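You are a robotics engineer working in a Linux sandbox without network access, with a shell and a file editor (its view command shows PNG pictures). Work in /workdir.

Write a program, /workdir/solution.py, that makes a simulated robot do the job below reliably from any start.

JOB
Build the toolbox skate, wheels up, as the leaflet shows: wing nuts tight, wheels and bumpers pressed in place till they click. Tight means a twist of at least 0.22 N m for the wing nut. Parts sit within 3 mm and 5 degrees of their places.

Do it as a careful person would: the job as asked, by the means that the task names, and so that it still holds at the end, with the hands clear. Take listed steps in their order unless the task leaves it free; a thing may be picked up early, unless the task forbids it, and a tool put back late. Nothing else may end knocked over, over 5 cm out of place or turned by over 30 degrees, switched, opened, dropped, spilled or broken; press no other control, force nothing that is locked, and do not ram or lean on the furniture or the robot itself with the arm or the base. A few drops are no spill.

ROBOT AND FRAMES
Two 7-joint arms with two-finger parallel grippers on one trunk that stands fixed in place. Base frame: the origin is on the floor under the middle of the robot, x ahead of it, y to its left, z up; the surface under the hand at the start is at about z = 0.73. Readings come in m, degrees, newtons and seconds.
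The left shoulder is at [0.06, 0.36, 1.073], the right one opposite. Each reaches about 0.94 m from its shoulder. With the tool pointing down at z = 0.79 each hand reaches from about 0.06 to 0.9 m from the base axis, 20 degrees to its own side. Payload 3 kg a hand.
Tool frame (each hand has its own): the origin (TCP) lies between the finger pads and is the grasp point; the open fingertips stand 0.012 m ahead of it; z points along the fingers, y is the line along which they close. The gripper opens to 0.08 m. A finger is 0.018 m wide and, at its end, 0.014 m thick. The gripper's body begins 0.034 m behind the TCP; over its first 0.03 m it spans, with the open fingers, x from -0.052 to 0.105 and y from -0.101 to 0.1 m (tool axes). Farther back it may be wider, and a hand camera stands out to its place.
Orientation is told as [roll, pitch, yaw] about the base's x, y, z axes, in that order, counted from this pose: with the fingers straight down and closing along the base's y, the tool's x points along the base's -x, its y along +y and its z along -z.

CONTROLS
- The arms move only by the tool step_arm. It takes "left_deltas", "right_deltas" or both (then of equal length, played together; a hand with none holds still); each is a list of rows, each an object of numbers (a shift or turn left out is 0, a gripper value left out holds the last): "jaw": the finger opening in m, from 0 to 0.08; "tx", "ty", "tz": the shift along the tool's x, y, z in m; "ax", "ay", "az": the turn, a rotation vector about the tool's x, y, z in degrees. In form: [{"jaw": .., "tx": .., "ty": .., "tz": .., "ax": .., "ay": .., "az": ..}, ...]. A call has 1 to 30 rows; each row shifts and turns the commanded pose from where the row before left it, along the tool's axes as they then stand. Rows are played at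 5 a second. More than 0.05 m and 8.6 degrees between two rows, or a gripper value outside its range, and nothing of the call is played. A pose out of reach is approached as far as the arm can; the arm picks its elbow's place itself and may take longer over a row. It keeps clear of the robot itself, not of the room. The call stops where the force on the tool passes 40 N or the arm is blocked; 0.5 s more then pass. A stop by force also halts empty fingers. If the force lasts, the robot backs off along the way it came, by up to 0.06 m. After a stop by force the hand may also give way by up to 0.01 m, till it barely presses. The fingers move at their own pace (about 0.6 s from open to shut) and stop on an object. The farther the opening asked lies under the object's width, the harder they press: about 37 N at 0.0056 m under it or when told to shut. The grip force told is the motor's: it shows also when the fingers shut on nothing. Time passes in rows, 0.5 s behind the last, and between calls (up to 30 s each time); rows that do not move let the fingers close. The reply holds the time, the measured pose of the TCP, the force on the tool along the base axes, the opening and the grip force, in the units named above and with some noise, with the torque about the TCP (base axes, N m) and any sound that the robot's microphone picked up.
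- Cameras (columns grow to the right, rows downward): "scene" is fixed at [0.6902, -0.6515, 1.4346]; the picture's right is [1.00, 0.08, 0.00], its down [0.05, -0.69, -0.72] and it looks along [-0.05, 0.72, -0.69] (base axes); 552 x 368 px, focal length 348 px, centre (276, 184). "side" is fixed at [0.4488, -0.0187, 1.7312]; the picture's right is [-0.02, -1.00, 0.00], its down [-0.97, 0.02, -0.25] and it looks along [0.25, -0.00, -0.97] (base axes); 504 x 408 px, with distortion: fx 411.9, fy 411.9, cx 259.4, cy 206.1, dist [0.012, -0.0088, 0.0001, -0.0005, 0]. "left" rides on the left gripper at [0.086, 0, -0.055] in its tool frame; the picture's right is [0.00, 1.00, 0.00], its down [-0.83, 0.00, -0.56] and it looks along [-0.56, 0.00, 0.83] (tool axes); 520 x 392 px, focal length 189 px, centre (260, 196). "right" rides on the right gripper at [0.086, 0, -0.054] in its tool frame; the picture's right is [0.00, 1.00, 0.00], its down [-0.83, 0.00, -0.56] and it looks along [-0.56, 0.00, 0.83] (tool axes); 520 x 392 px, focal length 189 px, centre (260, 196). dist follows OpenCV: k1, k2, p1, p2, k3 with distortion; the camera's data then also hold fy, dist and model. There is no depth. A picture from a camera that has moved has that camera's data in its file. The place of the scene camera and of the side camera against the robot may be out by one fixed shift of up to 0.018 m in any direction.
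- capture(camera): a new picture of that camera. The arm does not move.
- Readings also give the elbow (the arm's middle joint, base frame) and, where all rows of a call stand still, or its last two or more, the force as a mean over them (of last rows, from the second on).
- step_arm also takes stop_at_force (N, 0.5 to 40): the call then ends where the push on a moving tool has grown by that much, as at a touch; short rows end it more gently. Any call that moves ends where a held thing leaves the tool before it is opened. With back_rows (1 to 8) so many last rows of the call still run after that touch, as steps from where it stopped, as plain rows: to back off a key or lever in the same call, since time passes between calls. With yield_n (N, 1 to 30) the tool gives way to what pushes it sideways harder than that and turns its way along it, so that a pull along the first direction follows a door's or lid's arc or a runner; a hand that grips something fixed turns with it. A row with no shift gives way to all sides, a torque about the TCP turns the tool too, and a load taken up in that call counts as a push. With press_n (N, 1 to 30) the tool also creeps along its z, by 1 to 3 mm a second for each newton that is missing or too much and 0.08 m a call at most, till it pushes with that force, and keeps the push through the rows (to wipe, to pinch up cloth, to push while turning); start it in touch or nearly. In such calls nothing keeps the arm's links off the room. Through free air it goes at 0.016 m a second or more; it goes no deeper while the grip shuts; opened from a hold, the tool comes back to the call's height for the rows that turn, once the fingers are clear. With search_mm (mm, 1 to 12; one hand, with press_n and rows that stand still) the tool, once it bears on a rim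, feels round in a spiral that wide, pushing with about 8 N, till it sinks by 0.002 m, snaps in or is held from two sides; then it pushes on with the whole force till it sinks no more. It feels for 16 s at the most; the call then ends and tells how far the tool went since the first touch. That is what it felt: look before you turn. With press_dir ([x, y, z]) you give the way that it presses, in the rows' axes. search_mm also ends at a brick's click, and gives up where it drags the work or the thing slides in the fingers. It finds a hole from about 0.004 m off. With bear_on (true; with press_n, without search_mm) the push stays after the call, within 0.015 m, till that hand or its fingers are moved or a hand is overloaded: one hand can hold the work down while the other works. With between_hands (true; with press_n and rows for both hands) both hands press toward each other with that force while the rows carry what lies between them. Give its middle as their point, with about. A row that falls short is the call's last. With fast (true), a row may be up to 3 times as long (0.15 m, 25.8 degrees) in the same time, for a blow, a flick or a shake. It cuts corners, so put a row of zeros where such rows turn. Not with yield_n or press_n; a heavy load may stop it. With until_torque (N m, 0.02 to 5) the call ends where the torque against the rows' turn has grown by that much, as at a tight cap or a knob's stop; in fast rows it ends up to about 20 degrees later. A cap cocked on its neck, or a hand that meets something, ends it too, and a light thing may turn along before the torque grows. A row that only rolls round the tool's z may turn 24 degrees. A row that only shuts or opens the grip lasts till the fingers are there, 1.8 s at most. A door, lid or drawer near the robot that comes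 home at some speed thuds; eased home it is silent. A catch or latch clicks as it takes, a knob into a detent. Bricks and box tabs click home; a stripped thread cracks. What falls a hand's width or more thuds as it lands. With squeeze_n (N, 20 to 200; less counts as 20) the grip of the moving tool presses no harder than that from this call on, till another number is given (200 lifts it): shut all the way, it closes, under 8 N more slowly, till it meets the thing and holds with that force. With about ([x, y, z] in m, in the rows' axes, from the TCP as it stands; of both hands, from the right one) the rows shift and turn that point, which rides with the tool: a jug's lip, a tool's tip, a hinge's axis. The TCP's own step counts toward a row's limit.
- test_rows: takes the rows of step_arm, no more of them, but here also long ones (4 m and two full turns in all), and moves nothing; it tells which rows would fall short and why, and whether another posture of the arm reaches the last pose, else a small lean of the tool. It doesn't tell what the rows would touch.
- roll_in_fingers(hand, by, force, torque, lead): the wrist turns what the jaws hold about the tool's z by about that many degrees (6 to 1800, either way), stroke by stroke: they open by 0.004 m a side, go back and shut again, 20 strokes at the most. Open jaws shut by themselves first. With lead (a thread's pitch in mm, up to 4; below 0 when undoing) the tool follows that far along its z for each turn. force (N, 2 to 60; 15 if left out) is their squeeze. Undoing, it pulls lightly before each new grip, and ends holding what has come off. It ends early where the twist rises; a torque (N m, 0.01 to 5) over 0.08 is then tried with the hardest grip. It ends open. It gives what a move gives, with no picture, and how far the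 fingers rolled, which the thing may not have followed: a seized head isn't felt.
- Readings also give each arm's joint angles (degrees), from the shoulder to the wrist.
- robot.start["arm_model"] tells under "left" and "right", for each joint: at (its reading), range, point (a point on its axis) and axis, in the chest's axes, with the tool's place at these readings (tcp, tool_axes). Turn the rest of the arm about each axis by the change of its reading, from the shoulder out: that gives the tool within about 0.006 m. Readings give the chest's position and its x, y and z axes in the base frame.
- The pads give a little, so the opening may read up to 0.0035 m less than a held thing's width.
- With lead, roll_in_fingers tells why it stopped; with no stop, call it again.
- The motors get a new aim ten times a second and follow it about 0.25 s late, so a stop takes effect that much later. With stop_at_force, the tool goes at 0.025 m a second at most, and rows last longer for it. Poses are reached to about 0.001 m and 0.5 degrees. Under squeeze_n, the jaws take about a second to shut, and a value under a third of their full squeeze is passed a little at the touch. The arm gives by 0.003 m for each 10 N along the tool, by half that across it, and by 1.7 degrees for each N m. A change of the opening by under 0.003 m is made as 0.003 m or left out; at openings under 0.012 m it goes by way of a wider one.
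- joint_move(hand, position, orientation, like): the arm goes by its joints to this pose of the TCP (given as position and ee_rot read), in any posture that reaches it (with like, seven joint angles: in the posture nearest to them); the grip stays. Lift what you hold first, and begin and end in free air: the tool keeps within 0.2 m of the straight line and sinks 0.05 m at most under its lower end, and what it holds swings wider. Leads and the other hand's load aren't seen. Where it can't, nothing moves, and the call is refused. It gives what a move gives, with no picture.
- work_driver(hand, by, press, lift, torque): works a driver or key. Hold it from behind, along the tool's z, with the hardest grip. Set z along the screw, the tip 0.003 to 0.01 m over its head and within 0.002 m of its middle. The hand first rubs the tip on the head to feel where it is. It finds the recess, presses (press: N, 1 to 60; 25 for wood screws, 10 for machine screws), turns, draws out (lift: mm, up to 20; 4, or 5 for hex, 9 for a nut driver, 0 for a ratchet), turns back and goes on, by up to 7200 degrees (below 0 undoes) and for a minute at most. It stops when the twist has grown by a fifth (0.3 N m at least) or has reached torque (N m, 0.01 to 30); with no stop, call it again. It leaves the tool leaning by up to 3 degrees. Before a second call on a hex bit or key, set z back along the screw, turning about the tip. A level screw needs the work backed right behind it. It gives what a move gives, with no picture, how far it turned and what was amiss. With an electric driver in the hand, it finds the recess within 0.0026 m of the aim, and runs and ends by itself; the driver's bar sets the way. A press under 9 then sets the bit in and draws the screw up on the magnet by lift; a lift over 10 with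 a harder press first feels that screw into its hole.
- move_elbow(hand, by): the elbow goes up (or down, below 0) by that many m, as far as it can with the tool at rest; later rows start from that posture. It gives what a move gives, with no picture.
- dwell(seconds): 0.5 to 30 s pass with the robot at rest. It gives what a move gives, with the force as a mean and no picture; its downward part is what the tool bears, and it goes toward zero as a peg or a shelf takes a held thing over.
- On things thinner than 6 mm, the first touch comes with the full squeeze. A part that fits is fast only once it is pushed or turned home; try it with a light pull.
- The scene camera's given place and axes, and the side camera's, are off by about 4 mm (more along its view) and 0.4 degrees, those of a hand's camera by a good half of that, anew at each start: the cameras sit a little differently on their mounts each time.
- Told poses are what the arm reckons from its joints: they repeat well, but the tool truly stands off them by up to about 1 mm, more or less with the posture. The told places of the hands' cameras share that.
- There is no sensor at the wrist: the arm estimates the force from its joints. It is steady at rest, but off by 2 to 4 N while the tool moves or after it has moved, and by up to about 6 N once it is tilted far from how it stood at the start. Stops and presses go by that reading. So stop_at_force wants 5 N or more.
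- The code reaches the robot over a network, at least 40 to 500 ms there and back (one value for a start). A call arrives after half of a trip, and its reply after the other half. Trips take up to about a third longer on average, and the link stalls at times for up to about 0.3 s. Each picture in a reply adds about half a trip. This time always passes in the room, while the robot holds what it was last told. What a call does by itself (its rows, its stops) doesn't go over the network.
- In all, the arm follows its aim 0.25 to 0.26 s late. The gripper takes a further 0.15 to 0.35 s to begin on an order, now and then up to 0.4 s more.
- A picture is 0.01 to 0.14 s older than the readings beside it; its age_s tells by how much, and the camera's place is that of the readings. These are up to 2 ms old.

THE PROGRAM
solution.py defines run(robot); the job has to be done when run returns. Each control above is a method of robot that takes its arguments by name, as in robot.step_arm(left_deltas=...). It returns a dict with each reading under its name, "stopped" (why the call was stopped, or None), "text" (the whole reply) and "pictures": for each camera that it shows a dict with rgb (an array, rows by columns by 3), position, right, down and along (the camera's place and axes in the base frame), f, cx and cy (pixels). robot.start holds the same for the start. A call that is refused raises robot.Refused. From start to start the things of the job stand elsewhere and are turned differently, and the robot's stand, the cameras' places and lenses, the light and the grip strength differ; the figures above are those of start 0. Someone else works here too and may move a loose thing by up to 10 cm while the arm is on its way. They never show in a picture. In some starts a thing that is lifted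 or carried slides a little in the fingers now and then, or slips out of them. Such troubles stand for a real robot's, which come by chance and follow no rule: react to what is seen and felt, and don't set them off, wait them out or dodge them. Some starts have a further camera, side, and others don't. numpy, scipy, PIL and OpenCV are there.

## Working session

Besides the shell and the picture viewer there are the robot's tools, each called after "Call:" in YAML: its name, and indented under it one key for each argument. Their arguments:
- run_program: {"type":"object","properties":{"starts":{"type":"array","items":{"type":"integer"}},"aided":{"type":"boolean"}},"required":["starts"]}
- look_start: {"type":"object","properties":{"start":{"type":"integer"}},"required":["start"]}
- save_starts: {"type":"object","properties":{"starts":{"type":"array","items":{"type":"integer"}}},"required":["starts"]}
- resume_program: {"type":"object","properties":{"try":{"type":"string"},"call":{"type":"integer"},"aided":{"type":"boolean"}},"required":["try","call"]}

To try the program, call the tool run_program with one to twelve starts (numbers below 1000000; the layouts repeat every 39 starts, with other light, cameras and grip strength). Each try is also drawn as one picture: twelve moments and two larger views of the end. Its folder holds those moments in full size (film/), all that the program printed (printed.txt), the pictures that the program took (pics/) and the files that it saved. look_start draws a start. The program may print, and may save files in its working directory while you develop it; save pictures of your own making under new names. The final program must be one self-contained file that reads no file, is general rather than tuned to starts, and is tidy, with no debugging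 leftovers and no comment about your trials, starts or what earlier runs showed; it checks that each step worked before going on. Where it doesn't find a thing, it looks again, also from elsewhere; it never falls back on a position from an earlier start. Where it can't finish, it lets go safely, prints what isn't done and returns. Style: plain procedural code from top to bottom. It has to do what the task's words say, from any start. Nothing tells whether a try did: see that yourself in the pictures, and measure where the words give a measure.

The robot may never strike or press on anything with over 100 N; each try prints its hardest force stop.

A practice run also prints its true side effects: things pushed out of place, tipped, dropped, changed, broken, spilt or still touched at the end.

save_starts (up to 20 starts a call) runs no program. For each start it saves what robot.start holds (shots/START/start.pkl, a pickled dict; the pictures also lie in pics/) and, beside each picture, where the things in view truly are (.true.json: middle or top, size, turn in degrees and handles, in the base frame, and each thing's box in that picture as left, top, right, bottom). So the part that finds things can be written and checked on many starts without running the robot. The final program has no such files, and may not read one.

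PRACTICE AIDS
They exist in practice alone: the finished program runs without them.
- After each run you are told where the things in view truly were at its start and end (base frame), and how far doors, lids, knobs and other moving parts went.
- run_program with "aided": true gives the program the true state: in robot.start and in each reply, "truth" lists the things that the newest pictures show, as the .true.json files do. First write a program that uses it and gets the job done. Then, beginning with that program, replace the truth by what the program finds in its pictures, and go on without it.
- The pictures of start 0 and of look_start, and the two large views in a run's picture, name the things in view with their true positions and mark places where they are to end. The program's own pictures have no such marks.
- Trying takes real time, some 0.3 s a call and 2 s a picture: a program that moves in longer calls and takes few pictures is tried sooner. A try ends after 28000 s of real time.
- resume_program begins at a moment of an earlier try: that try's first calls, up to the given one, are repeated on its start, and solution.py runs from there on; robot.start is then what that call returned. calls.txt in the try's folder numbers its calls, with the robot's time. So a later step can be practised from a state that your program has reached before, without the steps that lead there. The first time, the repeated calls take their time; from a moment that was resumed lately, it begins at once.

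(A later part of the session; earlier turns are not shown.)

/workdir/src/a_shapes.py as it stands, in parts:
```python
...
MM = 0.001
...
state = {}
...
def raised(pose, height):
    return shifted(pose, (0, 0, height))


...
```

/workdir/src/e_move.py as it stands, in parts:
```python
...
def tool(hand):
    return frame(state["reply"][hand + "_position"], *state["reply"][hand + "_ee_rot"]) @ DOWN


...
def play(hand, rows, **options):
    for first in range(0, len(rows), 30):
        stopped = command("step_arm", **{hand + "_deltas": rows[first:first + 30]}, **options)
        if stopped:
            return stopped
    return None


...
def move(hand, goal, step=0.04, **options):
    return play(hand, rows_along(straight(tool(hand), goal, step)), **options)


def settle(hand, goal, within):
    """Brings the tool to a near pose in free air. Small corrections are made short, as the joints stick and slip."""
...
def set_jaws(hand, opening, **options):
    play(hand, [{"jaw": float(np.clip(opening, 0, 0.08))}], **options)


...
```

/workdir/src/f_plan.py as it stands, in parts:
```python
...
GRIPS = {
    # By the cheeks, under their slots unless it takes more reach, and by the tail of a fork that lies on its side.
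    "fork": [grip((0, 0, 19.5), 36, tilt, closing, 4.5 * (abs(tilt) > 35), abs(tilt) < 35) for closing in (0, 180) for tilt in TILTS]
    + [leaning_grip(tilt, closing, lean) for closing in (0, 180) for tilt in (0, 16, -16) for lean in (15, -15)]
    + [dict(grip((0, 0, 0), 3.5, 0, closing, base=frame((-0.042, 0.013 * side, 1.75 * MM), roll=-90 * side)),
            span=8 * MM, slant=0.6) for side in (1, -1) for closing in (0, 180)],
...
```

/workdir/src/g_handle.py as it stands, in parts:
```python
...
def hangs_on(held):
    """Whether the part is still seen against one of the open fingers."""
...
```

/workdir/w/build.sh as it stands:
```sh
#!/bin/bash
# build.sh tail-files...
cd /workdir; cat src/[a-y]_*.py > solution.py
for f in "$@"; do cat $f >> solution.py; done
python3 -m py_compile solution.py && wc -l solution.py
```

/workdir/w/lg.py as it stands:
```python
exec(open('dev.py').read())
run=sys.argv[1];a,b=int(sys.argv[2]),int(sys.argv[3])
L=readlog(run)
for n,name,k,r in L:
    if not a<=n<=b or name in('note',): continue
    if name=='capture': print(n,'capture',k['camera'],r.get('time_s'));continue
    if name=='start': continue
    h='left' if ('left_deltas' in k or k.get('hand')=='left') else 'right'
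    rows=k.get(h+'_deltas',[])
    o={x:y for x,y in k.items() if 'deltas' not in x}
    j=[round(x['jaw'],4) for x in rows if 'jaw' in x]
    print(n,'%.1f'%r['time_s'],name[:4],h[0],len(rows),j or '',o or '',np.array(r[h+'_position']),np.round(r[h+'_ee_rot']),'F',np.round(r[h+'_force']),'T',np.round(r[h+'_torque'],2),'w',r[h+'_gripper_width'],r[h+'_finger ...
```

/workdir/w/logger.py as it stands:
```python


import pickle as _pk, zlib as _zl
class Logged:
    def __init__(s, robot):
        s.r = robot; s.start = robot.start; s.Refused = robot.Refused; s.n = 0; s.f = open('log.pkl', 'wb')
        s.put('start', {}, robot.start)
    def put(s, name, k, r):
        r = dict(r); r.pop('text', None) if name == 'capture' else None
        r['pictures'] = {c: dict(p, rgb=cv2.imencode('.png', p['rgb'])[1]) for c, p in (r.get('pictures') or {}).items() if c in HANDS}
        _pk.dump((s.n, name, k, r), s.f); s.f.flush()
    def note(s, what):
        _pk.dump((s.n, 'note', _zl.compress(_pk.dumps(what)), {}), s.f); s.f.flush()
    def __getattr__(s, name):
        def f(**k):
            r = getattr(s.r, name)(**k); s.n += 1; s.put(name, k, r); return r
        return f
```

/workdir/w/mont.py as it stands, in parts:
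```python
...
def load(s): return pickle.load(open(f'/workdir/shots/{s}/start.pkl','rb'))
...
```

Call:
resume_program:
  try: "016_start128"
  call: 57

```text
start 128: the program ran to its end; ended at 257 s after 75 calls; force stops 0; side effects: skate fork2 is still touched; picture: runs/021_start128/film.png
truly, at the start (base frame, m): wheel fork middle [0.407, 0.119, 0.751], turned -126.0 degrees; wheel fork middle [0.588, 0.281, 0.751], turned -93.0 degrees; wheel fork middle [0.725, 0.297, 0.751], turned 12.0 degrees; wheel fork middle [0.81, 0.373, 0.751], turned -28.0 degrees; wing nut middle [0.528, -0.242, 0.739], turned 112.0 degrees; wing nut middle [0.603, -0.233, 0.739], turned -46.0 degrees; wing nut middle [0.44, -0.116, 0.739], turned 145.0 degrees; wing nut middle [0.619, -0.321, 0.739], turned 21.0 degrees; skate wheel middle [0.723, 0.053, 0.76], turned -88.0 degrees; skate wheel middle [0.725, -0.017, 0.76], turned -88.0 degrees; skate wheel middle [0.726, -0.125, 0.756], turned -146.0 degrees; skate wheel middle [0.756, -0.211, 0.749], turned -86.0 degrees; corner bumper middle [0.39, -0.009, 0.737], turned -81.0 degrees; corner bumper middle [0.678, -0.312, 0.737], turned -99.0 degrees; corner bumper middle [0.439, -0.184, 0.737], turned -166.0 degrees; corner bumper middle [0.362, -0.252, 0.737], turned -34.0 degrees
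truly, at the end (base frame, m): wheel fork middle [0.554, 0.127, 0.759], turned 0.0 degrees; wheel fork middle [0.446, 0.072, 0.796], turned -135.0 degrees; wheel fork middle [0.635, 0.127, 0.759], turned -1.0 degrees; wheel fork middle [0.81, 0.373, 0.751], turned -28.0 degrees; wing nut middle [0.528, -0.242, 0.739], turned 112.0 degrees; wing nut middle [0.603, -0.233, 0.739], turned -46.0 degrees; wing nut middle [0.44, -0.116, 0.739], turned 145.0 degrees; wing nut middle [0.619, -0.321, 0.739], turned 21.0 degrees; skate wheel middle [0.723, 0.053, 0.76], turned -88.0 degrees; skate wheel middle [0.725, -0.017, 0.76], turned -88.0 degrees; skate wheel middle [0.726, -0.125, 0.756], turned -146.0 degrees; skate wheel middle [0.756, -0.211, 0.749], turned -86.0 degrees; corner bumper middle [0.39, -0.009, 0.737], turned -81.0 degrees; corner bumper middle [0.678, -0.312, 0.737], turned -99.0 degrees; corner bumper middle [0.439, -0.184, 0.737], turned -166.0 degrees; corner bumper middle [0.362, -0.252, 0.737], turned -34.0 degrees
{'fork': 2, 'wing nut': 0, 'wheel': 0, 'bumper': 0} failures 9
```

```bash
cd /workdir; cat runs/020_*/notes.txt runs/021_*/notes.txt | grep -v "deck \[" | cut -c1-150; cd w; python3 lg.py 020_start125 0 14 | cut -c1-200
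```

```text
2 121s hangs 0.88
3 123s FAILED the fork stayed on a finger
5 129s in hand fork 0.81 [-0.8 0.8 0.2 0.1 -0.6 -0.3] 0.83 [-0.7 0.7 0.0 0.1 -1.0 -0.2]
7 134s set down fork True 1.80
11 140s hangs 0.81
12 143s FAILED the fork stayed on a finger
14 146s in hand fork 0.81 [-0.0 -0.0 0.0 -0.0 -0.1 -0.0] 0.81 [-0.0 -0.0 0.1 -0.0 -0.1 -0.0]
16 152s set down fork True 1.64
20 158s hangs 0.80
21 160s FAILED the fork stayed on a finger
23 164s in hand fork 0.86 [0.1 0.2 -0.0 0.0 -0.1 -0.0] 0.87 [0.2 0.1 -0.2 -0.0 -0.4 0.0]
25 169s set down fork True 1.61
29 182s hangs 0.84
30 185s FAILED the fork stayed on a finger
32 188s in hand fork 0.82 [0.1 -0.5 0.1 -0.1 0.0 0.1] 0.82 [0.1 -0.5 0.1 -0.2 0.0 0.2]
34 194s set down fork True 1.68
38 200s hangs 0.85
39 203s FAILED the fork stayed on a finger
41 206s in hand fork 0.84 [-0.0 0.1 -0.0 -0.0 0.0 0.0] 0.84 [-0.0 0.1 -0.0 -0.0 0.1 0.0]
43 211s set down fork True 1.74
47 218s hangs 0.82
48 220s FAILED the fork stayed on a finger
50 223s in hand fork 0.81 [-0.1 0.1 -0.1 -0.0 -0.0 -0.1] 0.82 [-0.1 0.1 -0.1 -0.0 -0.1 -0.0]
52 228s set down fork True 1.69
56 234s hangs 0.82
57 237s FAILED the fork stayed on a finger
59 240s in hand fork 0.81 [-0.0 0.1 -0.0 -0.0 0.1 -0.0] 0.81 [-0.0 0.1 -0.0 -0.0 0.1 -0.0]
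61 246s set down fork True 1.77
65 252s hangs 0.83
66 255s FAILED the fork stayed on a finger
68 258s in hand fork 0.82 [0.0 -0.0 -0.0 -0.0 0.0 -0.0] 0.82 [0.0 -0.0 -0.1 -0.0 -0.0 0.0]
70 264s set down fork True 1.74
74 270s hangs 0.82
75 272s FAILED the fork stayed on a finger
2 143s hangs 0.84
3 145s FAILED the fork stayed on a finger
5 149s in hand fork 0.74 [-0.4 -0.4 0.0 0.2 -0.3 -0.5] 0.76 [-0.3 -0.4 -0.1 0.3 -0.5 -0.6]
7 153s set down fork True 0.42
11 158s hangs 0.73
12 159s FAILED the fork stayed on a finger
14 162s in hand fork 0.80 [0.0 -0.1 -0.1 0.1 0.0 -0.2] 0.82 [0.0 -0.2 -0.1 0.3 0.0 -0.2]
16 166s set down fork True 0.15
20 171s hangs 0.77
21 173s FAILED the fork stayed on a finger
23 176s in hand fork 0.84 [0.0 -0.1 -0.0 0.1 0.0 -0.0] 0.84 [0.0 -0.1 -0.1 0.2 0.0 -0.0]
25 180s set down fork True 0.20
29 185s hangs 0.74
30 187s FAILED the fork stayed on a finger
32 190s in hand fork 0.83 [-0.0 0.0 0.0 0.1 -0.0 0.0] 0.84 [-0.0 0.0 0.0 0.2 -0.0 0.1]
34 194s set down fork True 0.11
38 199s hangs 0.73
39 201s FAILED the fork stayed on a finger
41 204s in hand fork 0.83 [0.0 0.0 0.0 0.1 0.0 0.0] 0.84 [-0.0 0.0 0.0 0.1 0.1 0.0]
43 208s set down fork True 0.03
47 213s hangs 0.72
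48 215s FAILED the fork stayed on a finger
50 218s in hand fork 0.82 [-0.0 -0.1 -0.1 -0.0 -0.0 0.1] 0.82 [0.0 -0.1 -0.2 -0.0 -0.1 0.1]
52 222s set down fork True 0.09
56 227s hangs 0.74
57 230s FAILED the fork stayed on a finger
59 232s in hand fork 0.84 [-0.0 0.0 -0.1 -0.0 -0.1 0.1] 0.84 [0.0 0.0 -0.1 0.0 -0.1 0.1]
61 237s set down fork True -0.06
65 242s hangs 0.73
66 244s FAILED the fork stayed on a finger
68 246s in hand fork 0.83 [-0.0 0.0 0.0 0.0 -0.0 0.1] 0.83 [-0.0 0.0 -0.0 0.0 -0.0 0.1]
70 250s set down fork True 0.05
74 255s hangs 0.73
75 257s FAILED the fork stayed on a finger
1 120.6 step l 5 [0.048]  [ 0.6046 -0.1235  0.808 ] [ -0.   0. -90.] F [-3.  3. -3.] T [-0.45 -0.36 -0.06] w 0.0479 0.0 J   
2 capture left None
3 123.3 step l 1 [0.0]  [ 0.6047 -0.1237  0.8076] [ -0.   0. -90.] F [-4.  2. -2.] T [-0.35 -0.55 -0.05] w 0.036 32.0 J   
4 128.9 step l 14   [0.4851 0.0596 0.7714] [ 0. -0.  0.] F [-1.  2. -1.] T [-0.28 -0.36  0.07] w 0.036 31.8 J   
5 capture left None
6 130.8 step l 1   [0.487  0.0593 0.7638] [0. 1. 0.] F [-3.  3. -2.] T [-0.46 -0.49 -0.07] w 0.036 32.1 J   
7 134.3 step l 16  {'stop_at_force': 5} [0.4875 0.0588 0.7556] [-0.  1.  0.] F [-1.  2. -2.] T [-0.44 -0.3  -0.07] w 0.036 32.1 J  stopped in row 13 (left hand): the force on the tool changed by as mu
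8 135.8 step l 1 [0.041]  [0.4875 0.0589 0.7555] [-0.  1.  0.] F [-1.  3. -2.] T [-0.43 -0.28 -0.07] w 0.0408 0.1 J   
9 138.0 step l 8  {'stop_at_force': 22} [0.4882 0.0577 0.7552] [-1.  0.  0.] F [-3.  2.  2.] T [-0.32 -0.64 -0.05] w 0.0411 0.1 J  stopped in row 7 (left hand): the force on the tool changed by as muc
10 140.2 step l 5 [0.048]  [0.4872 0.0591 0.7992] [-0.  0.  0.] F [-2.  3. -2.] T [-0.47 -0.26  0.01] w 0.0479 0.1 J   
11 capture left None
12 143.0 step l 1 [0.0]  [0.4873 0.0592 0.799 ] [-0.  0.  0.] F [-0.  2. -1.] T [-0.31 -0.21 -0.02] w 0.036 31.9 J   
13 146.1 step l 3   [0.4859 0.0599 0.7706] [-0.  0.  0.] F [-0.  0. -2.] T [-0.11 -0.25  0.  ] w 0.036 31.9 J   
14 capture left None
```

```bash
cd /workdir; sed -n 44,56p runs/020_start125/calls.txt; cat > w/x1.py <<'E'


def run(robot):
    import pickle, zlib
    robot = Logged(robot); robot.txt = open('notes.txt', 'w'); robot.bad = 0
    x = robot.start["left_position"][0]
    d = "016_start125" if x > 0.47 else "016_start128"
    f = open(f"/workdir/runs/{d}/log.pkl", "rb"); last = None
    while True:
        e = pickle.load(f)
        if e[0] > 44: break
        if e[1] == "note": last = e
    state.update(pickle.loads(zlib.decompress(last[2])), robot=robot, reply=robot.start)
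    h = "left"
    held = dict(hand=h, kind="fork", width=0.036, grip=raised(GRIPS["fork"][0]["held"], 0.0045))
    low = tool(h)
    def rep(name):
        r = state["reply"]; print("  ", name, np.round(r[h + "_position"], 4), r[h + "_ee_rot"], r[h + "_force"], r[h + "_torque"], (r["stopped"] or "")[:70])
    def turn(axis, by, force):
        n = int(abs(by) / 4)
        play(h, [{axis: by / n}] * n + [{}], press_n=force, press_dir=(-tool(h)[2, :3]).tolist()); rep(axis + str(by))
    for name, steps in [("pitch+", [("ay", 24, 10)]), ("pitch-", [("ay", -24, 10)]), ("twist", [("az", 20, 20), ("az", -40, 20)]), ("roll", [("ax", 12, 15), ("ax", -24, 15)])] * 2:
        set_jaws(h, 0.048)
        for s in steps: turn(*s)
        move(h, raised(tool(h), 0.045), 0.015)
        still = hangs_on(held)
        print(name, "still hangs" if still else "FREE")
        settle(h, raised(low, 0.03), 1 * MM)
        if still:
            set_jaws(h, 0); move(h, raised(low, -0.003), 2 * MM, stop_at_force=5); rep("down")
        else:
            break
E
w/build.sh w/logger.py w/x1.py
```

```text
44 118.5 s step_arm
45 120.6 s step_arm
46 121.0 s capture
47 123.3 s step_arm
48 128.9 s step_arm
49 129.3 s capture
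50 130.8 s step_arm
51 134.3 s step_arm
52 135.8 s step_arm
53 138.0 s step_arm
54 140.2 s step_arm
55 140.6 s capture
56 143.0 s step_arm
2054 solution.py
```

Call:
resume_program:
  try: "020_start125"
  call: 51

```text
start 125: the program ran to its end; ended at 157 s after 13 calls; force stops 0; side effects: none; picture: runs/022_start125/film.png
truly, at the start (base frame, m): wheel fork middle [0.47, 0.229, 0.751], turned -170.0 degrees; wheel fork middle [0.572, 0.263, 0.751], turned 10.0 degrees; wheel fork middle [0.808, 0.173, 0.751], turned 153.0 degrees; wheel fork middle [0.795, 0.316, 0.751], turned -89.0 degrees; wing nut middle [0.491, -0.291, 0.739], turned -152.0 degrees; wing nut middle [0.582, -0.295, 0.739], turned -105.0 degrees; wing nut middle [0.646, -0.238, 0.739], turned -28.0 degrees; wing nut middle [0.702, -0.279, 0.739], turned 12.0 degrees; skate wheel middle [0.648, 0.26, 0.75], turned 134.0 degrees; skate wheel middle [0.775, -0.027, 0.76], turned -84.0 degrees; skate wheel middle [0.782, -0.097, 0.76], turned -84.0 degrees; skate wheel middle [0.827, -0.199, 0.749], turned -64.0 degrees; corner bumper middle [0.856, -0.308, 0.737], turned 64.0 degrees; corner bumper middle [0.42, -0.061, 0.737], turned -172.0 degrees; corner bumper middle [0.671, -0.384, 0.737], turned 1.0 degrees; corner bumper middle [0.79, -0.374, 0.737], turned 67.0 degrees
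truly, at the end (base frame, m): wheel fork middle [0.47, 0.229, 0.751], turned -170.0 degrees; wheel fork middle [0.572, 0.263, 0.751], turned 10.0 degrees; wheel fork middle [0.46, 0.054, 0.751], turned -88.0 degrees; wheel fork middle [0.685, 0.078, 0.759], turned 0.0 degrees; wing nut middle [0.491, -0.291, 0.739], turned -152.0 degrees; wing nut middle [0.582, -0.295, 0.739], turned -105.0 degrees; wing nut middle [0.646, -0.238, 0.739], turned -28.0 degrees; wing nut middle [0.702, -0.279, 0.739], turned 12.0 degrees; skate wheel middle [0.648, 0.26, 0.75], turned 134.0 degrees; skate wheel middle [0.775, -0.027, 0.76], turned -84.0 degrees; skate wheel middle [0.782, -0.097, 0.76], turned -84.0 degrees; skate wheel middle [0.827, -0.199, 0.749], turned -64.0 degrees; corner bumper middle [0.856, -0.308, 0.737], turned 64.0 degrees; corner bumper middle [0.42, -0.061, 0.737], turned -172.0 degrees; corner bumper middle [0.671, -0.384, 0.737], turned 1.0 degrees; corner bumper middle [0.79, -0.374, 0.737], turned 67.0 degrees
   ay24 [0.492  0.058  0.7606] [-1.0, 23.7, 0.2] [0.9, 2.3, 14.2] [-0.56, -0.55, 0.0] 
pitch+ still hangs
   down [0.4878 0.0588 0.7554] [-0.3, 0.6, 0.3] [-3.1, 3.4, -1.0] [-0.26, -0.56, -0.01] stopped in row 17 (left hand): the force on the tool changed by as muc
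   ay-24 [0.4878 0.0588 0.751 ] [-0.2, -23.1, 0.5] [-3.9, 1.8, -1.1] [-0.1, -0.51, 0.1] 
pitch- FREE
```

Call:
resume_program:
  try: "021_start128"
  call: 64

```text
start 128: the program ran to its end; ended at 185 s after 20 calls; force stops 1, the hardest at 40 N; side effects: none; picture: runs/023_start128/film.png
truly, at the start (base frame, m): wheel fork middle [0.407, 0.119, 0.751], turned -126.0 degrees; wheel fork middle [0.588, 0.281, 0.751], turned -93.0 degrees; wheel fork middle [0.725, 0.297, 0.751], turned 12.0 degrees; wheel fork middle [0.81, 0.373, 0.751], turned -28.0 degrees; wing nut middle [0.528, -0.242, 0.739], turned 112.0 degrees; wing nut middle [0.603, -0.233, 0.739], turned -46.0 degrees; wing nut middle [0.44, -0.116, 0.739], turned 145.0 degrees; wing nut middle [0.619, -0.321, 0.739], turned 21.0 degrees; skate wheel middle [0.723, 0.053, 0.76], turned -88.0 degrees; skate wheel middle [0.725, -0.017, 0.76], turned -88.0 degrees; skate wheel middle [0.726, -0.125, 0.756], turned -146.0 degrees; skate wheel middle [0.756, -0.211, 0.749], turned -86.0 degrees; corner bumper middle [0.39, -0.009, 0.737], turned -81.0 degrees; corner bumper middle [0.678, -0.312, 0.737], turned -99.0 degrees; corner bumper middle [0.439, -0.184, 0.737], turned -166.0 degrees; corner bumper middle [0.362, -0.252, 0.737], turned -34.0 degrees
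truly, at the end (base frame, m): wheel fork middle [0.554, 0.127, 0.759], turned 0.0 degrees; wheel fork middle [0.447, 0.071, 0.751], turned -146.0 degrees; wheel fork middle [0.635, 0.127, 0.759], turned -1.0 degrees; wheel fork middle [0.81, 0.373, 0.751], turned -28.0 degrees; wing nut middle [0.528, -0.242, 0.739], turned 112.0 degrees; wing nut middle [0.603, -0.233, 0.739], turned -46.0 degrees; wing nut middle [0.44, -0.116, 0.739], turned 145.0 degrees; wing nut middle [0.619, -0.321, 0.739], turned 21.0 degrees; skate wheel middle [0.723, 0.053, 0.76], turned -88.0 degrees; skate wheel middle [0.725, -0.017, 0.76], turned -88.0 degrees; skate wheel middle [0.726, -0.125, 0.756], turned -146.0 degrees; skate wheel middle [0.756, -0.211, 0.749], turned -86.0 degrees; corner bumper middle [0.39, -0.009, 0.737], turned -81.0 degrees; corner bumper middle [0.678, -0.312, 0.737], turned -99.0 degrees; corner bumper middle [0.439, -0.184, 0.737], turned -166.0 degrees; corner bumper middle [0.362, -0.252, 0.737], turned -34.0 degrees
   ay24 [0.4679 0.0488 0.7598] [-0.7, 23.7, -44.6] [3.7, -1.5, 10.7] [-0.39, 0.29, 0.15] 
pitch+ still hangs
   down [0.464  0.0515 0.7543] [-0.3, 0.5, -44.4] [1.5, 0.5, 0.6] [-0.1, 0.12, -0.05] stopped in row 17 (left hand): the force on the tool changed by as muc
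   ay-24 [0.4587 0.0573 0.7777] [-0.6, -20.3, -44.5] [-5.8, 4.1, 24.7] [0.98, 1.76, -0.17] 
pitch- still hangs
   down [0.4647 0.0528 0.7543] [-0.4, 0.4, -44.5] [0.4, 0.0, 0.6] [-0.12, 0.0, -0.1] stopped in row 17 (left hand): the force on the tool changed by as muc
   az20 [0.4676 0.0498 0.7538] [-0.8, 0.1, -64.2] [2.1, -4.6, 17.4] [0.35, 0.51, 0.32] 
   az-40 [0.4642 0.053  0.7415] [0.0, 0.5, -46.4] [0.0, 0.3, 0.7] [0.11, 0.01, -0.01] stopped in row 6 (left hand): the force on the tool passed its limit a
twist FREE
```

```bash
cd /workdir && wc -l src/*.py && cat w/build.sh && cat src/g_handle.py
```

```text
  209 src/a_shapes.py
  254 src/b_vision.py
  284 src/c_find.py
  115 src/d_room.py
  342 src/e_move.py
  293 src/f_plan.py
  422 src/g_handle.py
   86 src/h_run.py
 2005 total
#!/bin/bash
# build.sh tail-files...
cd /workdir; cat src/[a-y]_*.py > solution.py
for f in "$@"; do cat $f >> solution.py; done
python3 -m py_compile solution.py && wc -l solution.py


# ---------------------------------------------------------------- taking and setting down

def note(*words):
    pass


def shown(axes, p, expected):
    return np.r_[axes[:3, :3].T @ (p - expected)[:3, 3] / MM, Rotation.from_matrix((inv(axes) @ p @ inv(expected) @ axes)[:3, :3]).as_rotvec(degrees=True)]


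def nearby(point, without=None, within=0.25):
    """The parts near a point, which may hide what lies behind them."""
    return [(kind, pose) for kind, pose in known_parts(without) if norm(middle_of(kind, pose) - point) < within]


def in_front(view, kind, pose, without=None):
    """A copy of the view without what stands between the camera and this part."""
    eye, middle = camera(view)[:3, 3], middle_of(kind, pose)
    foot = apply(pose, SHAPES[kind]["corners"])[:, 2].min()
    solids = [corners for other, at in nearby(middle, without) if norm(middle_of(other, at) - middle) > 5 * MM
              for corners in solids_at(other, at)
              if corners[:, 2].max() > foot + 2 * MM and norm(corners.mean(0) - eye) < norm(middle - eye)]
    return dict(view, clear=view["clear"] & ~silhouette(view, solids, 2))


def refind(part, view):
    """Fits a loose part afresh in a near view. Tells whether it is still about where it was."""
    kind, pose = part["kind"], part["pose"]
    view = in_front(view, kind, pose, part)
    level = kind != "wheel" and tilt_of(squared(kind, pose)) < 2
    pivot = frame(middle_of(kind, pose))
    turned = [pivot @ frame(yaw=yaw) @ inv(pivot) @ pose for yaw in range(-12, 13, 4)]
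    score, pose = best_fit(kind, turned, [view], 8, 1, (4, 4, 0.3, 0.3, 0.3, 6) if level else (4, 4, 0.7, 4, 4, 5), 2)
    note("refind", kind, score, (middle_of(kind, pose) - middle_of(kind, part["pose"])) / MM, angle(pose, part["pose"]))
    if score > SURE:
        part.update(pose=pose, score=score)
    return score > SURE


def forget(part):
    """Strikes a part off the list; it is then looked for where it last was."""
    state["loose"] = [other for other in state["loose"] if other is not part]
    state["lost"] = (part["kind"], middle_of(part["kind"], part["pose"]))


def take(plan):
    """Hovers over the part, looks at it once more, and grips it."""
    hand, part, (_, pose, opening) = plan["hand"], plan["part"], plan["take"]
    kind, choice = part["kind"], state["grips"][part["kind"]][plan["grip"]]
    room = make_room(things_about(part))
    least = min(clearance(hand, pose[None], hand_boxes(opening), room)[0] - 2.5 * MM, -0.5 * MM)
    travel(hand, backed(pose, 0.05), max(opening, 0.028))
    if not refind(part, look(hand)):
        forget(part)
        raise Failed(f"the {kind} is not where it was seen")
    poses = squared(kind, part["pose"]) @ SYMMETRIES[kind] @ choice["pose"]
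    poses = poses[(angle(poses, pose) < 25) & (abs(poses[:, 2, 1]) < choice["slant"] + 0.03)]
    poses = poses[np.argsort(angle(poses, pose) + 30 * abs(poses[:, 2, 1]))]
    poses = poses[(clearance(hand, poses, hand_boxes(opening), room) > least) & (posture(hand, poses)[0] < FULL_STRETCH + 1 * MM)]
    if not len(poses):
        raise Failed(f"the grip does not suit the {kind} as it lies")
    pose = poses[0]
    if opening < 0.028:
        set_jaws(hand, opening)
    settle(hand, backed(pose, 0.05), 2.5 * MM)
    rows = rows_along(straight(tool(hand), backed(pose, 0.045), 0.005) + straight(backed(pose, 0.045), pose, 0.005)[1:])
    forget(part)
    if play(hand, rows, stop_at_force=10) and distance(tool(hand), pose) > 2 * MM:
        note("met", (tool(hand) - pose)[:3, 3] / MM, state["reply"][hand + "_force"])
        move(hand, backed(pose, 0.05), 0.02)
        raise Failed(f"the fingers met something over the {kind}")
    settle(hand, pose, 1.3 * MM)
    set_jaws(hand, 0)
    note("grip", kind, opening_of(hand) / MM, state["reply"][hand + "_finger_force"], (tool(hand) - pose)[:3, 3] / MM)
    width = opening_of(hand) if choice["rough"] else choice["width"]
    if not holding(hand, width):
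        let_go(hand, opening)
        raise Failed(f"the jaws missed the {kind}")
    state["lost"] = None
    state["held"] = dict(hand=hand, kind=kind, width=width, opening=opening, number=plan["grip"], grip=choice["held"],
                         rough=choice["rough"], tries=0, misses=0, hooked=False)


def held_pose():
    return tool(state["held"]["hand"]) @ inv(state["held"]["grip"])


def check_hold():
    held = state["held"]
    if not holding(held["hand"], held["width"]):
        raise Failed(f"the {held['kind']} has left the fingers")


def measure_grip(view):
    """Measures how the held part sits in the fingers, since it may have slid or tipped. Tells whether it made it out."""
    check_hold()
    held = state["held"]
    kind, at = held["kind"], view["tool"]
    ahead = unit(np.cross(at[:3, 1], (0, 0, 1)))
    axes = np.eye(4)
    axes[:3, :3] = np.c_[ahead, at[:3, 1], np.cross(ahead, at[:3, 1])]
    squeeze = np.clip(1 - (view["opening"] + 1.5 * MM) / held["width"], 0, 0.2) if kind == "bumper" else 0
    squash = np.diag([1 + 0.25 * squeeze, 1 - squeeze, 1, 1])
    in_tool = inv(held["grip"]) @ squash
    view = in_front(view, kind, at @ in_tool)
    spin = 8 if kind == "wing nut" else 0.3
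    depth = kind != "bumper"  # The size of squashed rubber in the picture says little of its distance.
    reaches = (5, 4, 3, 2, 1.5)
    spun = [in_tool @ frame(yaw=yaw) for yaw in (range(-36, 37, 12) if kind == "wing nut" else [0])]
    kept = [fit(kind, at @ start, [view], (2, 1, 0.5 * depth, 0.3, 0.7, spin), reaches, axes) for start in spun]
    score, pose = best_supported(kind, kept, [view], False)
    tipped = [at @ frame(pitch=pitch) @ start for start in spun for pitch in range(-42, 43, 6) if kind == "fork" or abs(pitch) < 25]
    starts = match(kind, tipped, [view], 12, 1, np.array([ahead * depth, axes[:3, 2]]))[:3]
    slid = [fit(kind, start, [view], (3 * depth, 1, 3, 0.3, 6, spin), reaches, axes) for start in [pose] + starts]
    slid_score, slid_pose = best_supported(kind, slid, [view], False)
    note("in hand", kind, score, shown(axes, pose, at @ in_tool), slid_score, shown(axes, slid_pose, at @ in_tool))
    if slid_score > score + 0.06:
        score, pose = slid_score, slid_pose
    if score > 0.45:
        held["grip"] = squash @ inv(pose) @ at
    return score > 0.45


def aligned(kind, target, near):
    """The tool pose, nearest to a planned one, that brings the held part to the target."""
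    turns = [frame(yaw=yaw) for yaw in np.arange(0, 360, 0.5)]
    if kind == "fork" or (kind == "wing nut" and tilt_of(target) > 5):
        turns = SYMMETRIES[kind]
    elif kind != "wing nut":
        turns += [frame(roll=180) @ turn for turn in turns]
    poses = target @ np.array(turns) @ state["held"]["grip"]
    return poses[angle(poses, near).argmin()]


def hangs_on(held):
    """Whether the part is still seen against one of the open fingers."""
    view = look(held["hand"])
    aside = (view["opening"] - held["width"]) / 2
    poses = [view["tool"] @ frame((0, k * aside, 0)) @ inv(held["grip"]) for k in (1, -1)]
    score = best_fit(held["kind"], poses, [view], 4, 1, (2, 2, 2, 3, 3, 3), 2, False)[0]
    note("hangs", score)
    return score > 0.6


def let_go(hand, opening):
    """Opens the jaws and draws the hand back. A pad can catch in a fork's slot; a push downward frees it."""
    held, state["held"] = state["held"], None
    if held and held["hooked"]:
        set_jaws(hand, opening_of(hand) + 5 * MM)
        move(hand, raised(tool(hand), -0.015), 2 * MM, stop_at_force=22)
    rows = rows_along(straight(tool(hand), backed(tool(hand), 0.045), 0.015))
    play(hand, [{"jaw": float(min(opening, 0.08))}] + rows + [{}])
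    if held and held["kind"] == "fork" and hangs_on(held):
        set_jaws(hand, 0)
        state["held"] = dict(held, hooked=True, tries=0)
        raise Failed("the fork stayed on a finger")


def lower(hand, goal, beyond, force, step=1 * MM):
    """Goes down toward a pose, and a little beyond, till it bears. Tells how far over the pose it then is."""
    move(hand, raised(goal, -beyond), step, stop_at_force=force)
    if state["held"]:
        check_hold()
    return tool(hand)[2, 3] - goal[2, 3]


def resists_pull(hand, by):
    """Pulls upward with about 2 N for each mm. Tells whether the held part stays down, and eases off if so."""
    low = tool(hand)
    stopped = move(hand, raised(low, by), 2 * MM)
    check_hold()
    note("pulled", (tool(hand) - low)[2, 3] / MM, state["reply"][hand + "_force"])
    stays = tool(hand)[2, 3] - low[2, 3] < 1.5 * MM
    if stays and not stopped:
        move(hand, raised(tool(hand), -by), 4 * MM)
    return stays


def set_down(plan):
    """Lowers the held part onto the table and lets go. If it lies other than planned, it is looked for."""
    hand, held, (_, planned, opening) = plan["hand"], state["held"], plan["put"]
    kind, room = held["kind"], make_room(things_about())
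    travel(hand, over_things(planned[None], hand_boxes(opening, held), room, 0.016)[0])
    if not held["rough"]:
        measure_grip(look(hand))
    goal = aligned(kind, plan["release"], planned)
    able = (not held["rough"] and np.isfinite(strain(hand, goal[None])[0])
            and clearance(hand, goal[None], hand_boxes(opening), room)[0] > -2 * MM)
    goal = goal if able else planned
    settle(hand, over_things(goal[None], hand_boxes(opening, held), room, 0.009)[0], 2 * MM)
    over = lower(hand, goal, 5 * MM, 5, 1 * MM)
    note("set down", kind, able, over / MM)
    let_go(hand, max(opening, opening_of(hand) + 7 * MM))
    state["moves"] += 1
    state["failures"] = [failure for failure in state["failures"] if norm(failure[1] - middle_of(kind, plan["rest"])) > 0.04]
    if able and abs(over) < 6 * MM:
        state["loose"].append(dict(kind=kind, pose=plan["rest"], score=1))
    else:
        state["lost"] = (kind, middle_of(kind, plan["rest"]))


# ---------------------------------------------------------------- mounting

THREAD_PITCH = 1.25 * MM
WING_ROOM = 42 * MM
TIGHT = 0.62  # N m as read: the twist asked for, and the most that the reading is off by
ENTRY = {"fork": 13.5 * MM, "wing nut": 10 * MM, "wheel": 12.5 * MM, "bumper": 12.3 * MM}
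TOP = {"wheel": 25 * MM, "bumper": 7 * MM}  # over the middle of the parts that click


def deck_seen(view):
    """The deck as it lies against this hand here; the arm's own small errors change with its posture."""
    things = nearby(view["tool"][:3, 3], within=0.4)
    if state["held"]:
        things.append((state["held"]["kind"], view["tool"] @ inv(state["held"]["grip"])))
    view = hiding(view, things)
    deck = fit("deck", state["deck"], [view], (2, 2, 0.4, 0.05, 0.05, 0.2))
    if edge_support(view, "deck", deck)[0] < 0.35:
        deck = best_fit("deck", [state["deck"] @ frame(yaw=yaw) for yaw in range(-6, 7, 2)], [view], 20, 2,
                        (4, 4, 0.4, 0.05, 0.05, 2), 2, False)[1]
        deck = state["deck"] = deck if edge_support(view, "deck", deck)[0] > 0.5 else state["deck"]
    note("deck", edge_support(view, "deck", deck), (inv(state["deck"]) @ deck)[:3, 3] / MM)
    return deck


def aim(plan):
    """Hovers over the place and sights part and deck. Gives the tool's pose with the part seated."""
    hand, kind = plan["hand"], state["held"]["kind"]
    hover = 0.04 if kind == "wheel" else ENTRY[kind] + 0.012
    goal = aligned(kind, state["deck"] @ PLACES[kind][plan["place"]], plan["put"][1])
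    if distance(tool(hand), goal) > hover + 0.01 or angle(tool(hand), goal) > 10:
        travel(hand, raised(goal, hover))
    for _ in range(3):
        settle(hand, raised(goal, hover), 2.5 * MM)
        view = look(hand)
        if not measure_grip(view) and state["held"]["misses"]:
            raise Failed(f"the {kind} is not made out in the fingers")
        before, goal = goal, aligned(kind, deck_seen(view) @ PLACES[kind][plan["place"]], plan["put"][1])
        askew = kind == "wing nut" and (tilt_of(goal) < 172 or norm(inv(state["held"]["grip"])[:2, 3]) > 5 * MM)
        gap = clearance(hand, goal[None], hand_boxes(state["held"]["width"]), make_room(things_about()))[0]
        if askew or gap < -2.5 * MM or angle(goal, plan["put"][1]) > 35:
            raise Failed(f"the {kind} has slid too far in the fingers")
        if distance(before, goal) < 4 * MM and angle(before, goal) < 4:
            break
    settle(hand, raised(goal, hover if kind == "wheel" else ENTRY[kind] + 4 * MM), 0.6 * MM)
    return goal


def feel_in(hand, goal, force=10):
    """Feels round for the hole from where the part bears. Gives the goal as that has shifted it."""
    play(hand, [{}], press_n=force, search_mm=3, press_dir=(-tool(hand)[2, :3]).tolist())
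    note("search", (tool(hand) - goal)[:3, 3] / MM, state["reply"]["stopped"], state["heard"])
    check_hold()
    return shifted(goal, (tool(hand) - goal)[:3, 3] * (1, 1, 0))


def seat_fork(hand, goal):
    over = lower(hand, goal, 4 * MM, 9, 2 * MM)
    note("fork over", over / MM)
    for _ in range(2):
        if over > 2.5 * MM:
            goal = feel_in(hand, goal)
            over = tool(hand)[2, 3] - goal[2, 3]
    return over < 2.5 * MM


def clicked():
    return "snap" in state["heard"] or "click" in state["heard"]


def push_home(hand, kind, place):
    """Pushes a part that rests on its catch down with the shut fingertips, till it clicks."""
    part = deck_seen(look(hand)) @ PLACES[kind][place]
    goal = tool(hand)
    tip = np.array([-9 * np.clip(goal[2, 0] / 0.1, -1, 1), 0, 12]) * MM
    goal[:3, 3] = part[:3, 3] + (0, 0, TOP[kind]) - goal[:3, :3] @ tip
    set_jaws(hand, 0)
    settle(hand, raised(goal, ENTRY[kind] + 3 * MM), 1 * MM)
    for force in (8, 26, 33, 38):
        if not clicked():
            over = lower(hand, goal, 16 * MM, force, 1 * MM)
            note("push", force, over / MM, state["heard"], state["reply"][hand + "_force"], state["reply"]["stopped"])
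    move(hand, raised(goal, 0.035), 0.015)
    set_jaws(hand, 0.05)


def press_in(hand, goal):
    if not clicked():
        over = lower(hand, goal, 12 * MM, 22, 1.5 * MM)
        note("press", over / MM, state["heard"], state["reply"][hand + "_force"])
    return clicked() or tool(hand)[2, 3] - goal[2, 3] < 8 * MM


def seat_wheel(hand, goal):
    for force, step in ((8, 3 * MM), (12, 1.5 * MM)):
        over = lower(hand, goal, 0, force, step)
        note("wheel over", over / MM)
        if over < 8 * MM:
            return press_in(hand, goal)
    return False


def seat_bumper(hand, goal):
    over = lower(hand, goal, 0, 13, 1.5 * MM)
    note("bumper over", over / MM, opening_of(hand) / MM)
    if over > 6 * MM and not clicked():
        goal = feel_in(hand, goal, 13)
    return (clicked() or tool(hand)[2, 3] - goal[2, 3] < 6 * MM) and press_in(hand, goal)


def turned_about(pose, centre, degrees):
    """The pose turned clockwise, as seen from above, about a vertical line."""
    return frame(centre, yaw=-degrees) @ frame(-centre) @ pose


def turn_rows(degrees, pace):
    count = int(np.ceil(abs(degrees) / pace))
    return [{"az": float(degrees / count)}] * count


def tighten(hand, stud):
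    """Runs a started nut down in half turns, in the middle of the wrist's range, till it resists the twist."""
    seat = state["deck"] @ PLACES["wing nut"][0]
    height = np.clip(held_pose()[2, 3] - seat[2, 3], 0, 8 * MM)
    spin = state["reply"][hand + "_joint angles"][6] - np.mean(state["spin range"][hand])
    last = yaw_of(tool(hand)) - 90 - spin * state["spin sense"][hand]
    level = (seat @ GRIPS["wing nut"][0]["pose"])[2, 3] + height
    play(hand, [{"jaw": WING_ROOM}, {"tz": -3 * MM}, {}])
    settle(hand, frame(np.r_[stud[:2], level], yaw=yaw_of(tool(hand)) + 180) @ DOWN, 0.6 * MM)
    for _ in range(24):
        left = (yaw_of(tool(hand)) - last + 90) % 360 - 90
        rows = [{"jaw": WING_ROOM}]
        if left < 60:
            sink = float(np.clip(height, 0, THREAD_PITCH / 2))
            rows += turn_rows(-180, 22.5) + [{"tz": sink}]
            left, height = left + 180, height - sink
        play(hand, rows + [{"jaw": 0}])
        if not 10 * MM < opening_of(hand) < 38 * MM:
            break
        stopped = play(hand, turn_rows(left, 22.5 if height > 2.5 * MM else 8), until_torque=0.5)
        note("stroke", left, height / MM, state["reply"][hand + "_torque"][2], opening_of(hand) / MM, state["reply"][hand + "_force"], bool(stopped))
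        for _ in range(6 if stopped else 0):
            if state["reply"][hand + "_torque"][2] < TIGHT:
                play(hand, turn_rows(8, 4) + [{}] * 2)
                note("tight", state["reply"][hand + "_torque"][2])
        if state["reply"][hand + "_torque"][2] >= TIGHT:
            return
    let_go(hand, WING_ROOM)
    state["lost"] = ("wing nut", stud)
    raise Failed("the wing nut did not get tight")


def seat_nut(hand, goal):
    """Sets the nut on its stud and gives it half a turn; if a light pull then finds it caught, tightens it."""
    over = lower(hand, goal, -5 * MM, 6)
    note("nut over", over / MM)
    if over > 9.8 * MM and state["held"]["misses"]:
        feel_in(hand, goal, 8)
    start, stud = tool(hand), held_pose()[:3, 3]
    stopped = play(hand, rows_along([turned_about(start, stud, degrees) for degrees in np.linspace(0, 180, 24)]), press_n=6)
    low = tool(hand)
    note("nut turned", stopped, (low[2, 3] - goal[2, 3]) / MM, state["reply"][hand + "_force"])
    if not resists_pull(hand, 8 * MM):
        play(hand, [{"tz": -0.015}] + turn_rows(-max(angle(start, low), 1), 22.5))
        return False
    tighten(hand, (start + low)[:3, 3] / 2 if angle(start, low) > 170 else stud)
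    return True


def shows_seated(view, kind, place):
    target = deck_seen(view) @ PLACES[kind][place]
    poses = target @ SPINS[:12 if kind == "wing nut" else 1]
    score, pose = best_fit(kind, poses, [in_front(view, kind, target)], 9, 1, (4, 4, 0, 0, 0, 8), 2, False)
    note("seat", kind, score, (pose - target)[:3, 3] / MM)
    return score > 0.45 and distance(pose, target) < 3 * MM


def mount(plan):
    """Brings the held part to its place, seats it, lets go and checks it in a picture."""
    hand, kind, place = plan["hand"], state["held"]["kind"], plan["place"]
    seat = {"fork": seat_fork, "wing nut": seat_nut, "wheel": seat_wheel, "bumper": seat_bumper}[kind]
    for _ in range(3):
        goal = aim(plan)
        state["heard"] = ""
        if seat(hand, goal):
            break
        state["held"]["misses"] += 1
        move(hand, raised(goal, 0.03), 0.01)
    else:
        raise Failed(f"the {kind} did not go in")
    let_go(hand, plan["put"][2])
    point = middle_of(kind, state["deck"] @ PLACES[kind][place])
    state["lost"] = (kind, point)
    if kind in TOP and not clicked():
        push_home(hand, kind, place)
        if not clicked():
            raise Failed(f"the {kind} did not click")
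    state["mounted"][kind].append(place)
    if not (shows_seated(look(hand), kind, place) or any(shows_seated(view, kind, place) for view in views_of(point, 0.1, 2))):
        state["mounted"][kind].remove(place)
        raise Failed(f"the {kind} does not sit in its place")
    state.update(lost=None, moves=0)


def stays_fast(hand):
    """A part taken from about its place may be fast there already; if so, it is finished there and left."""
    held = state["held"]
    kind, pose = held["kind"], held_pose()
    for place in set(range(4)) - set(state["mounted"][kind]):
        off = (pose - state["deck"] @ PLACES[kind][place])[:3, 3]
        if norm(off[:2]) < 4 * MM and off[2] < ENTRY[kind] and resists_pull(hand, (8 if kind == "wing nut" else 4) * MM):
            if kind == "wing nut":
                tighten(hand, pose[:3, 3])
            let_go(hand, max(held["opening"], WING_ROOM))
            if kind in TOP:
                state["heard"] = ""
                push_home(hand, kind, place)
            state["mounted"][kind].append(place)
            return True
    return False
```

```bash
cd /workdir && cat src/h_run.py
```

```text
# ---------------------------------------------------------------- the job

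MOST_STEPS = 150
MOST_SEARCHES = 6


def put_aside():
    """Sets the held part down on the table, to take it afresh."""
    held = state["held"]
    plan = plan_set_down(held, held["hand"], {held["number"]: (0, None, None)}, mount_options(held["kind"]))
    if plan is None:
        raise Failed(f"no place to set the {held['kind']} down")
    set_down(plan)


def put_down_here():
    """Lowers the held part onto whatever is under it, and lets go."""
    held = state["held"]
    hand, pose = held["hand"], held_pose()
    if holding(hand, held["width"]):
        move(hand, raised(tool(hand), TABLE - pose[2, 3]), 2 * MM, stop_at_force=6)
    state["lost"] = (held["kind"], pose[:3, 3])
    let_go(hand, held["opening"])


def run_errand(plan):
    part = plan["part"]
    note("PLAN", part["kind"], plan["hand"], plan["place"], plan["grip"], plan["cost"], middle_of(part["kind"], part["pose"]))
    try:
        take(plan)
        if not stays_fast(plan["hand"]):
            set_down(plan) if plan["place"] is None else mount(plan)
    except Failed:
        state["failures"].append((part["kind"], middle_of(part["kind"], part["pose"]), (plan["hand"], plan["grip"])))
        raise


def advance(kind):
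    """Does the next thing that is needed to get a kind mounted."""
    held = state["held"]
    if held and holding(held["hand"], held["width"]) and held["tries"] < 2:
        held["tries"] += 1
        put_aside()
    elif held:
        put_down_here()
    elif state["lost"]:
        (lost, point), state["lost"] = state["lost"], None
        search(lost, np.r_[point[:2], TABLE + 0.01])
    else:
        plan = plan_next(kind) or (plan_clearing(kind) if state["searches"][kind] and not missing(kind) else None)
        if plan:
            run_errand(plan)
        else:
            note("LOOK")
            state["searches"][kind] += 1
            state["loose"] = [part for part in state["loose"] if part["kind"] != kind]
            search(kind)


def unfinished():
    return [kind for kind in KINDS if len(state["mounted"][kind]) < 4]


def run(robot):
    if not survey(begin(robot)):
        print("Not done: the deck was not found, so nothing is mounted.")
        return
    for _ in range(MOST_STEPS):
        if not unfinished() or state["searches"][unfinished()[0]] > MOST_SEARCHES:
            break
        try:
            advance(unfinished()[0])
        except Failed as trouble:
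            note("FAILED", trouble)
            print(f"Trying again: {trouble}.")
    try:
        if state["held"]:
            put_down_here()
        for hand in HANDS:
            park(hand)
    except Failed as trouble:
        print(f"The hands may not be clear: {trouble}.")
    for kind in unfinished():
        print(f"Not done: {4 - len(state['mounted'][kind])} of the 4 {kind}s are not mounted.")
```

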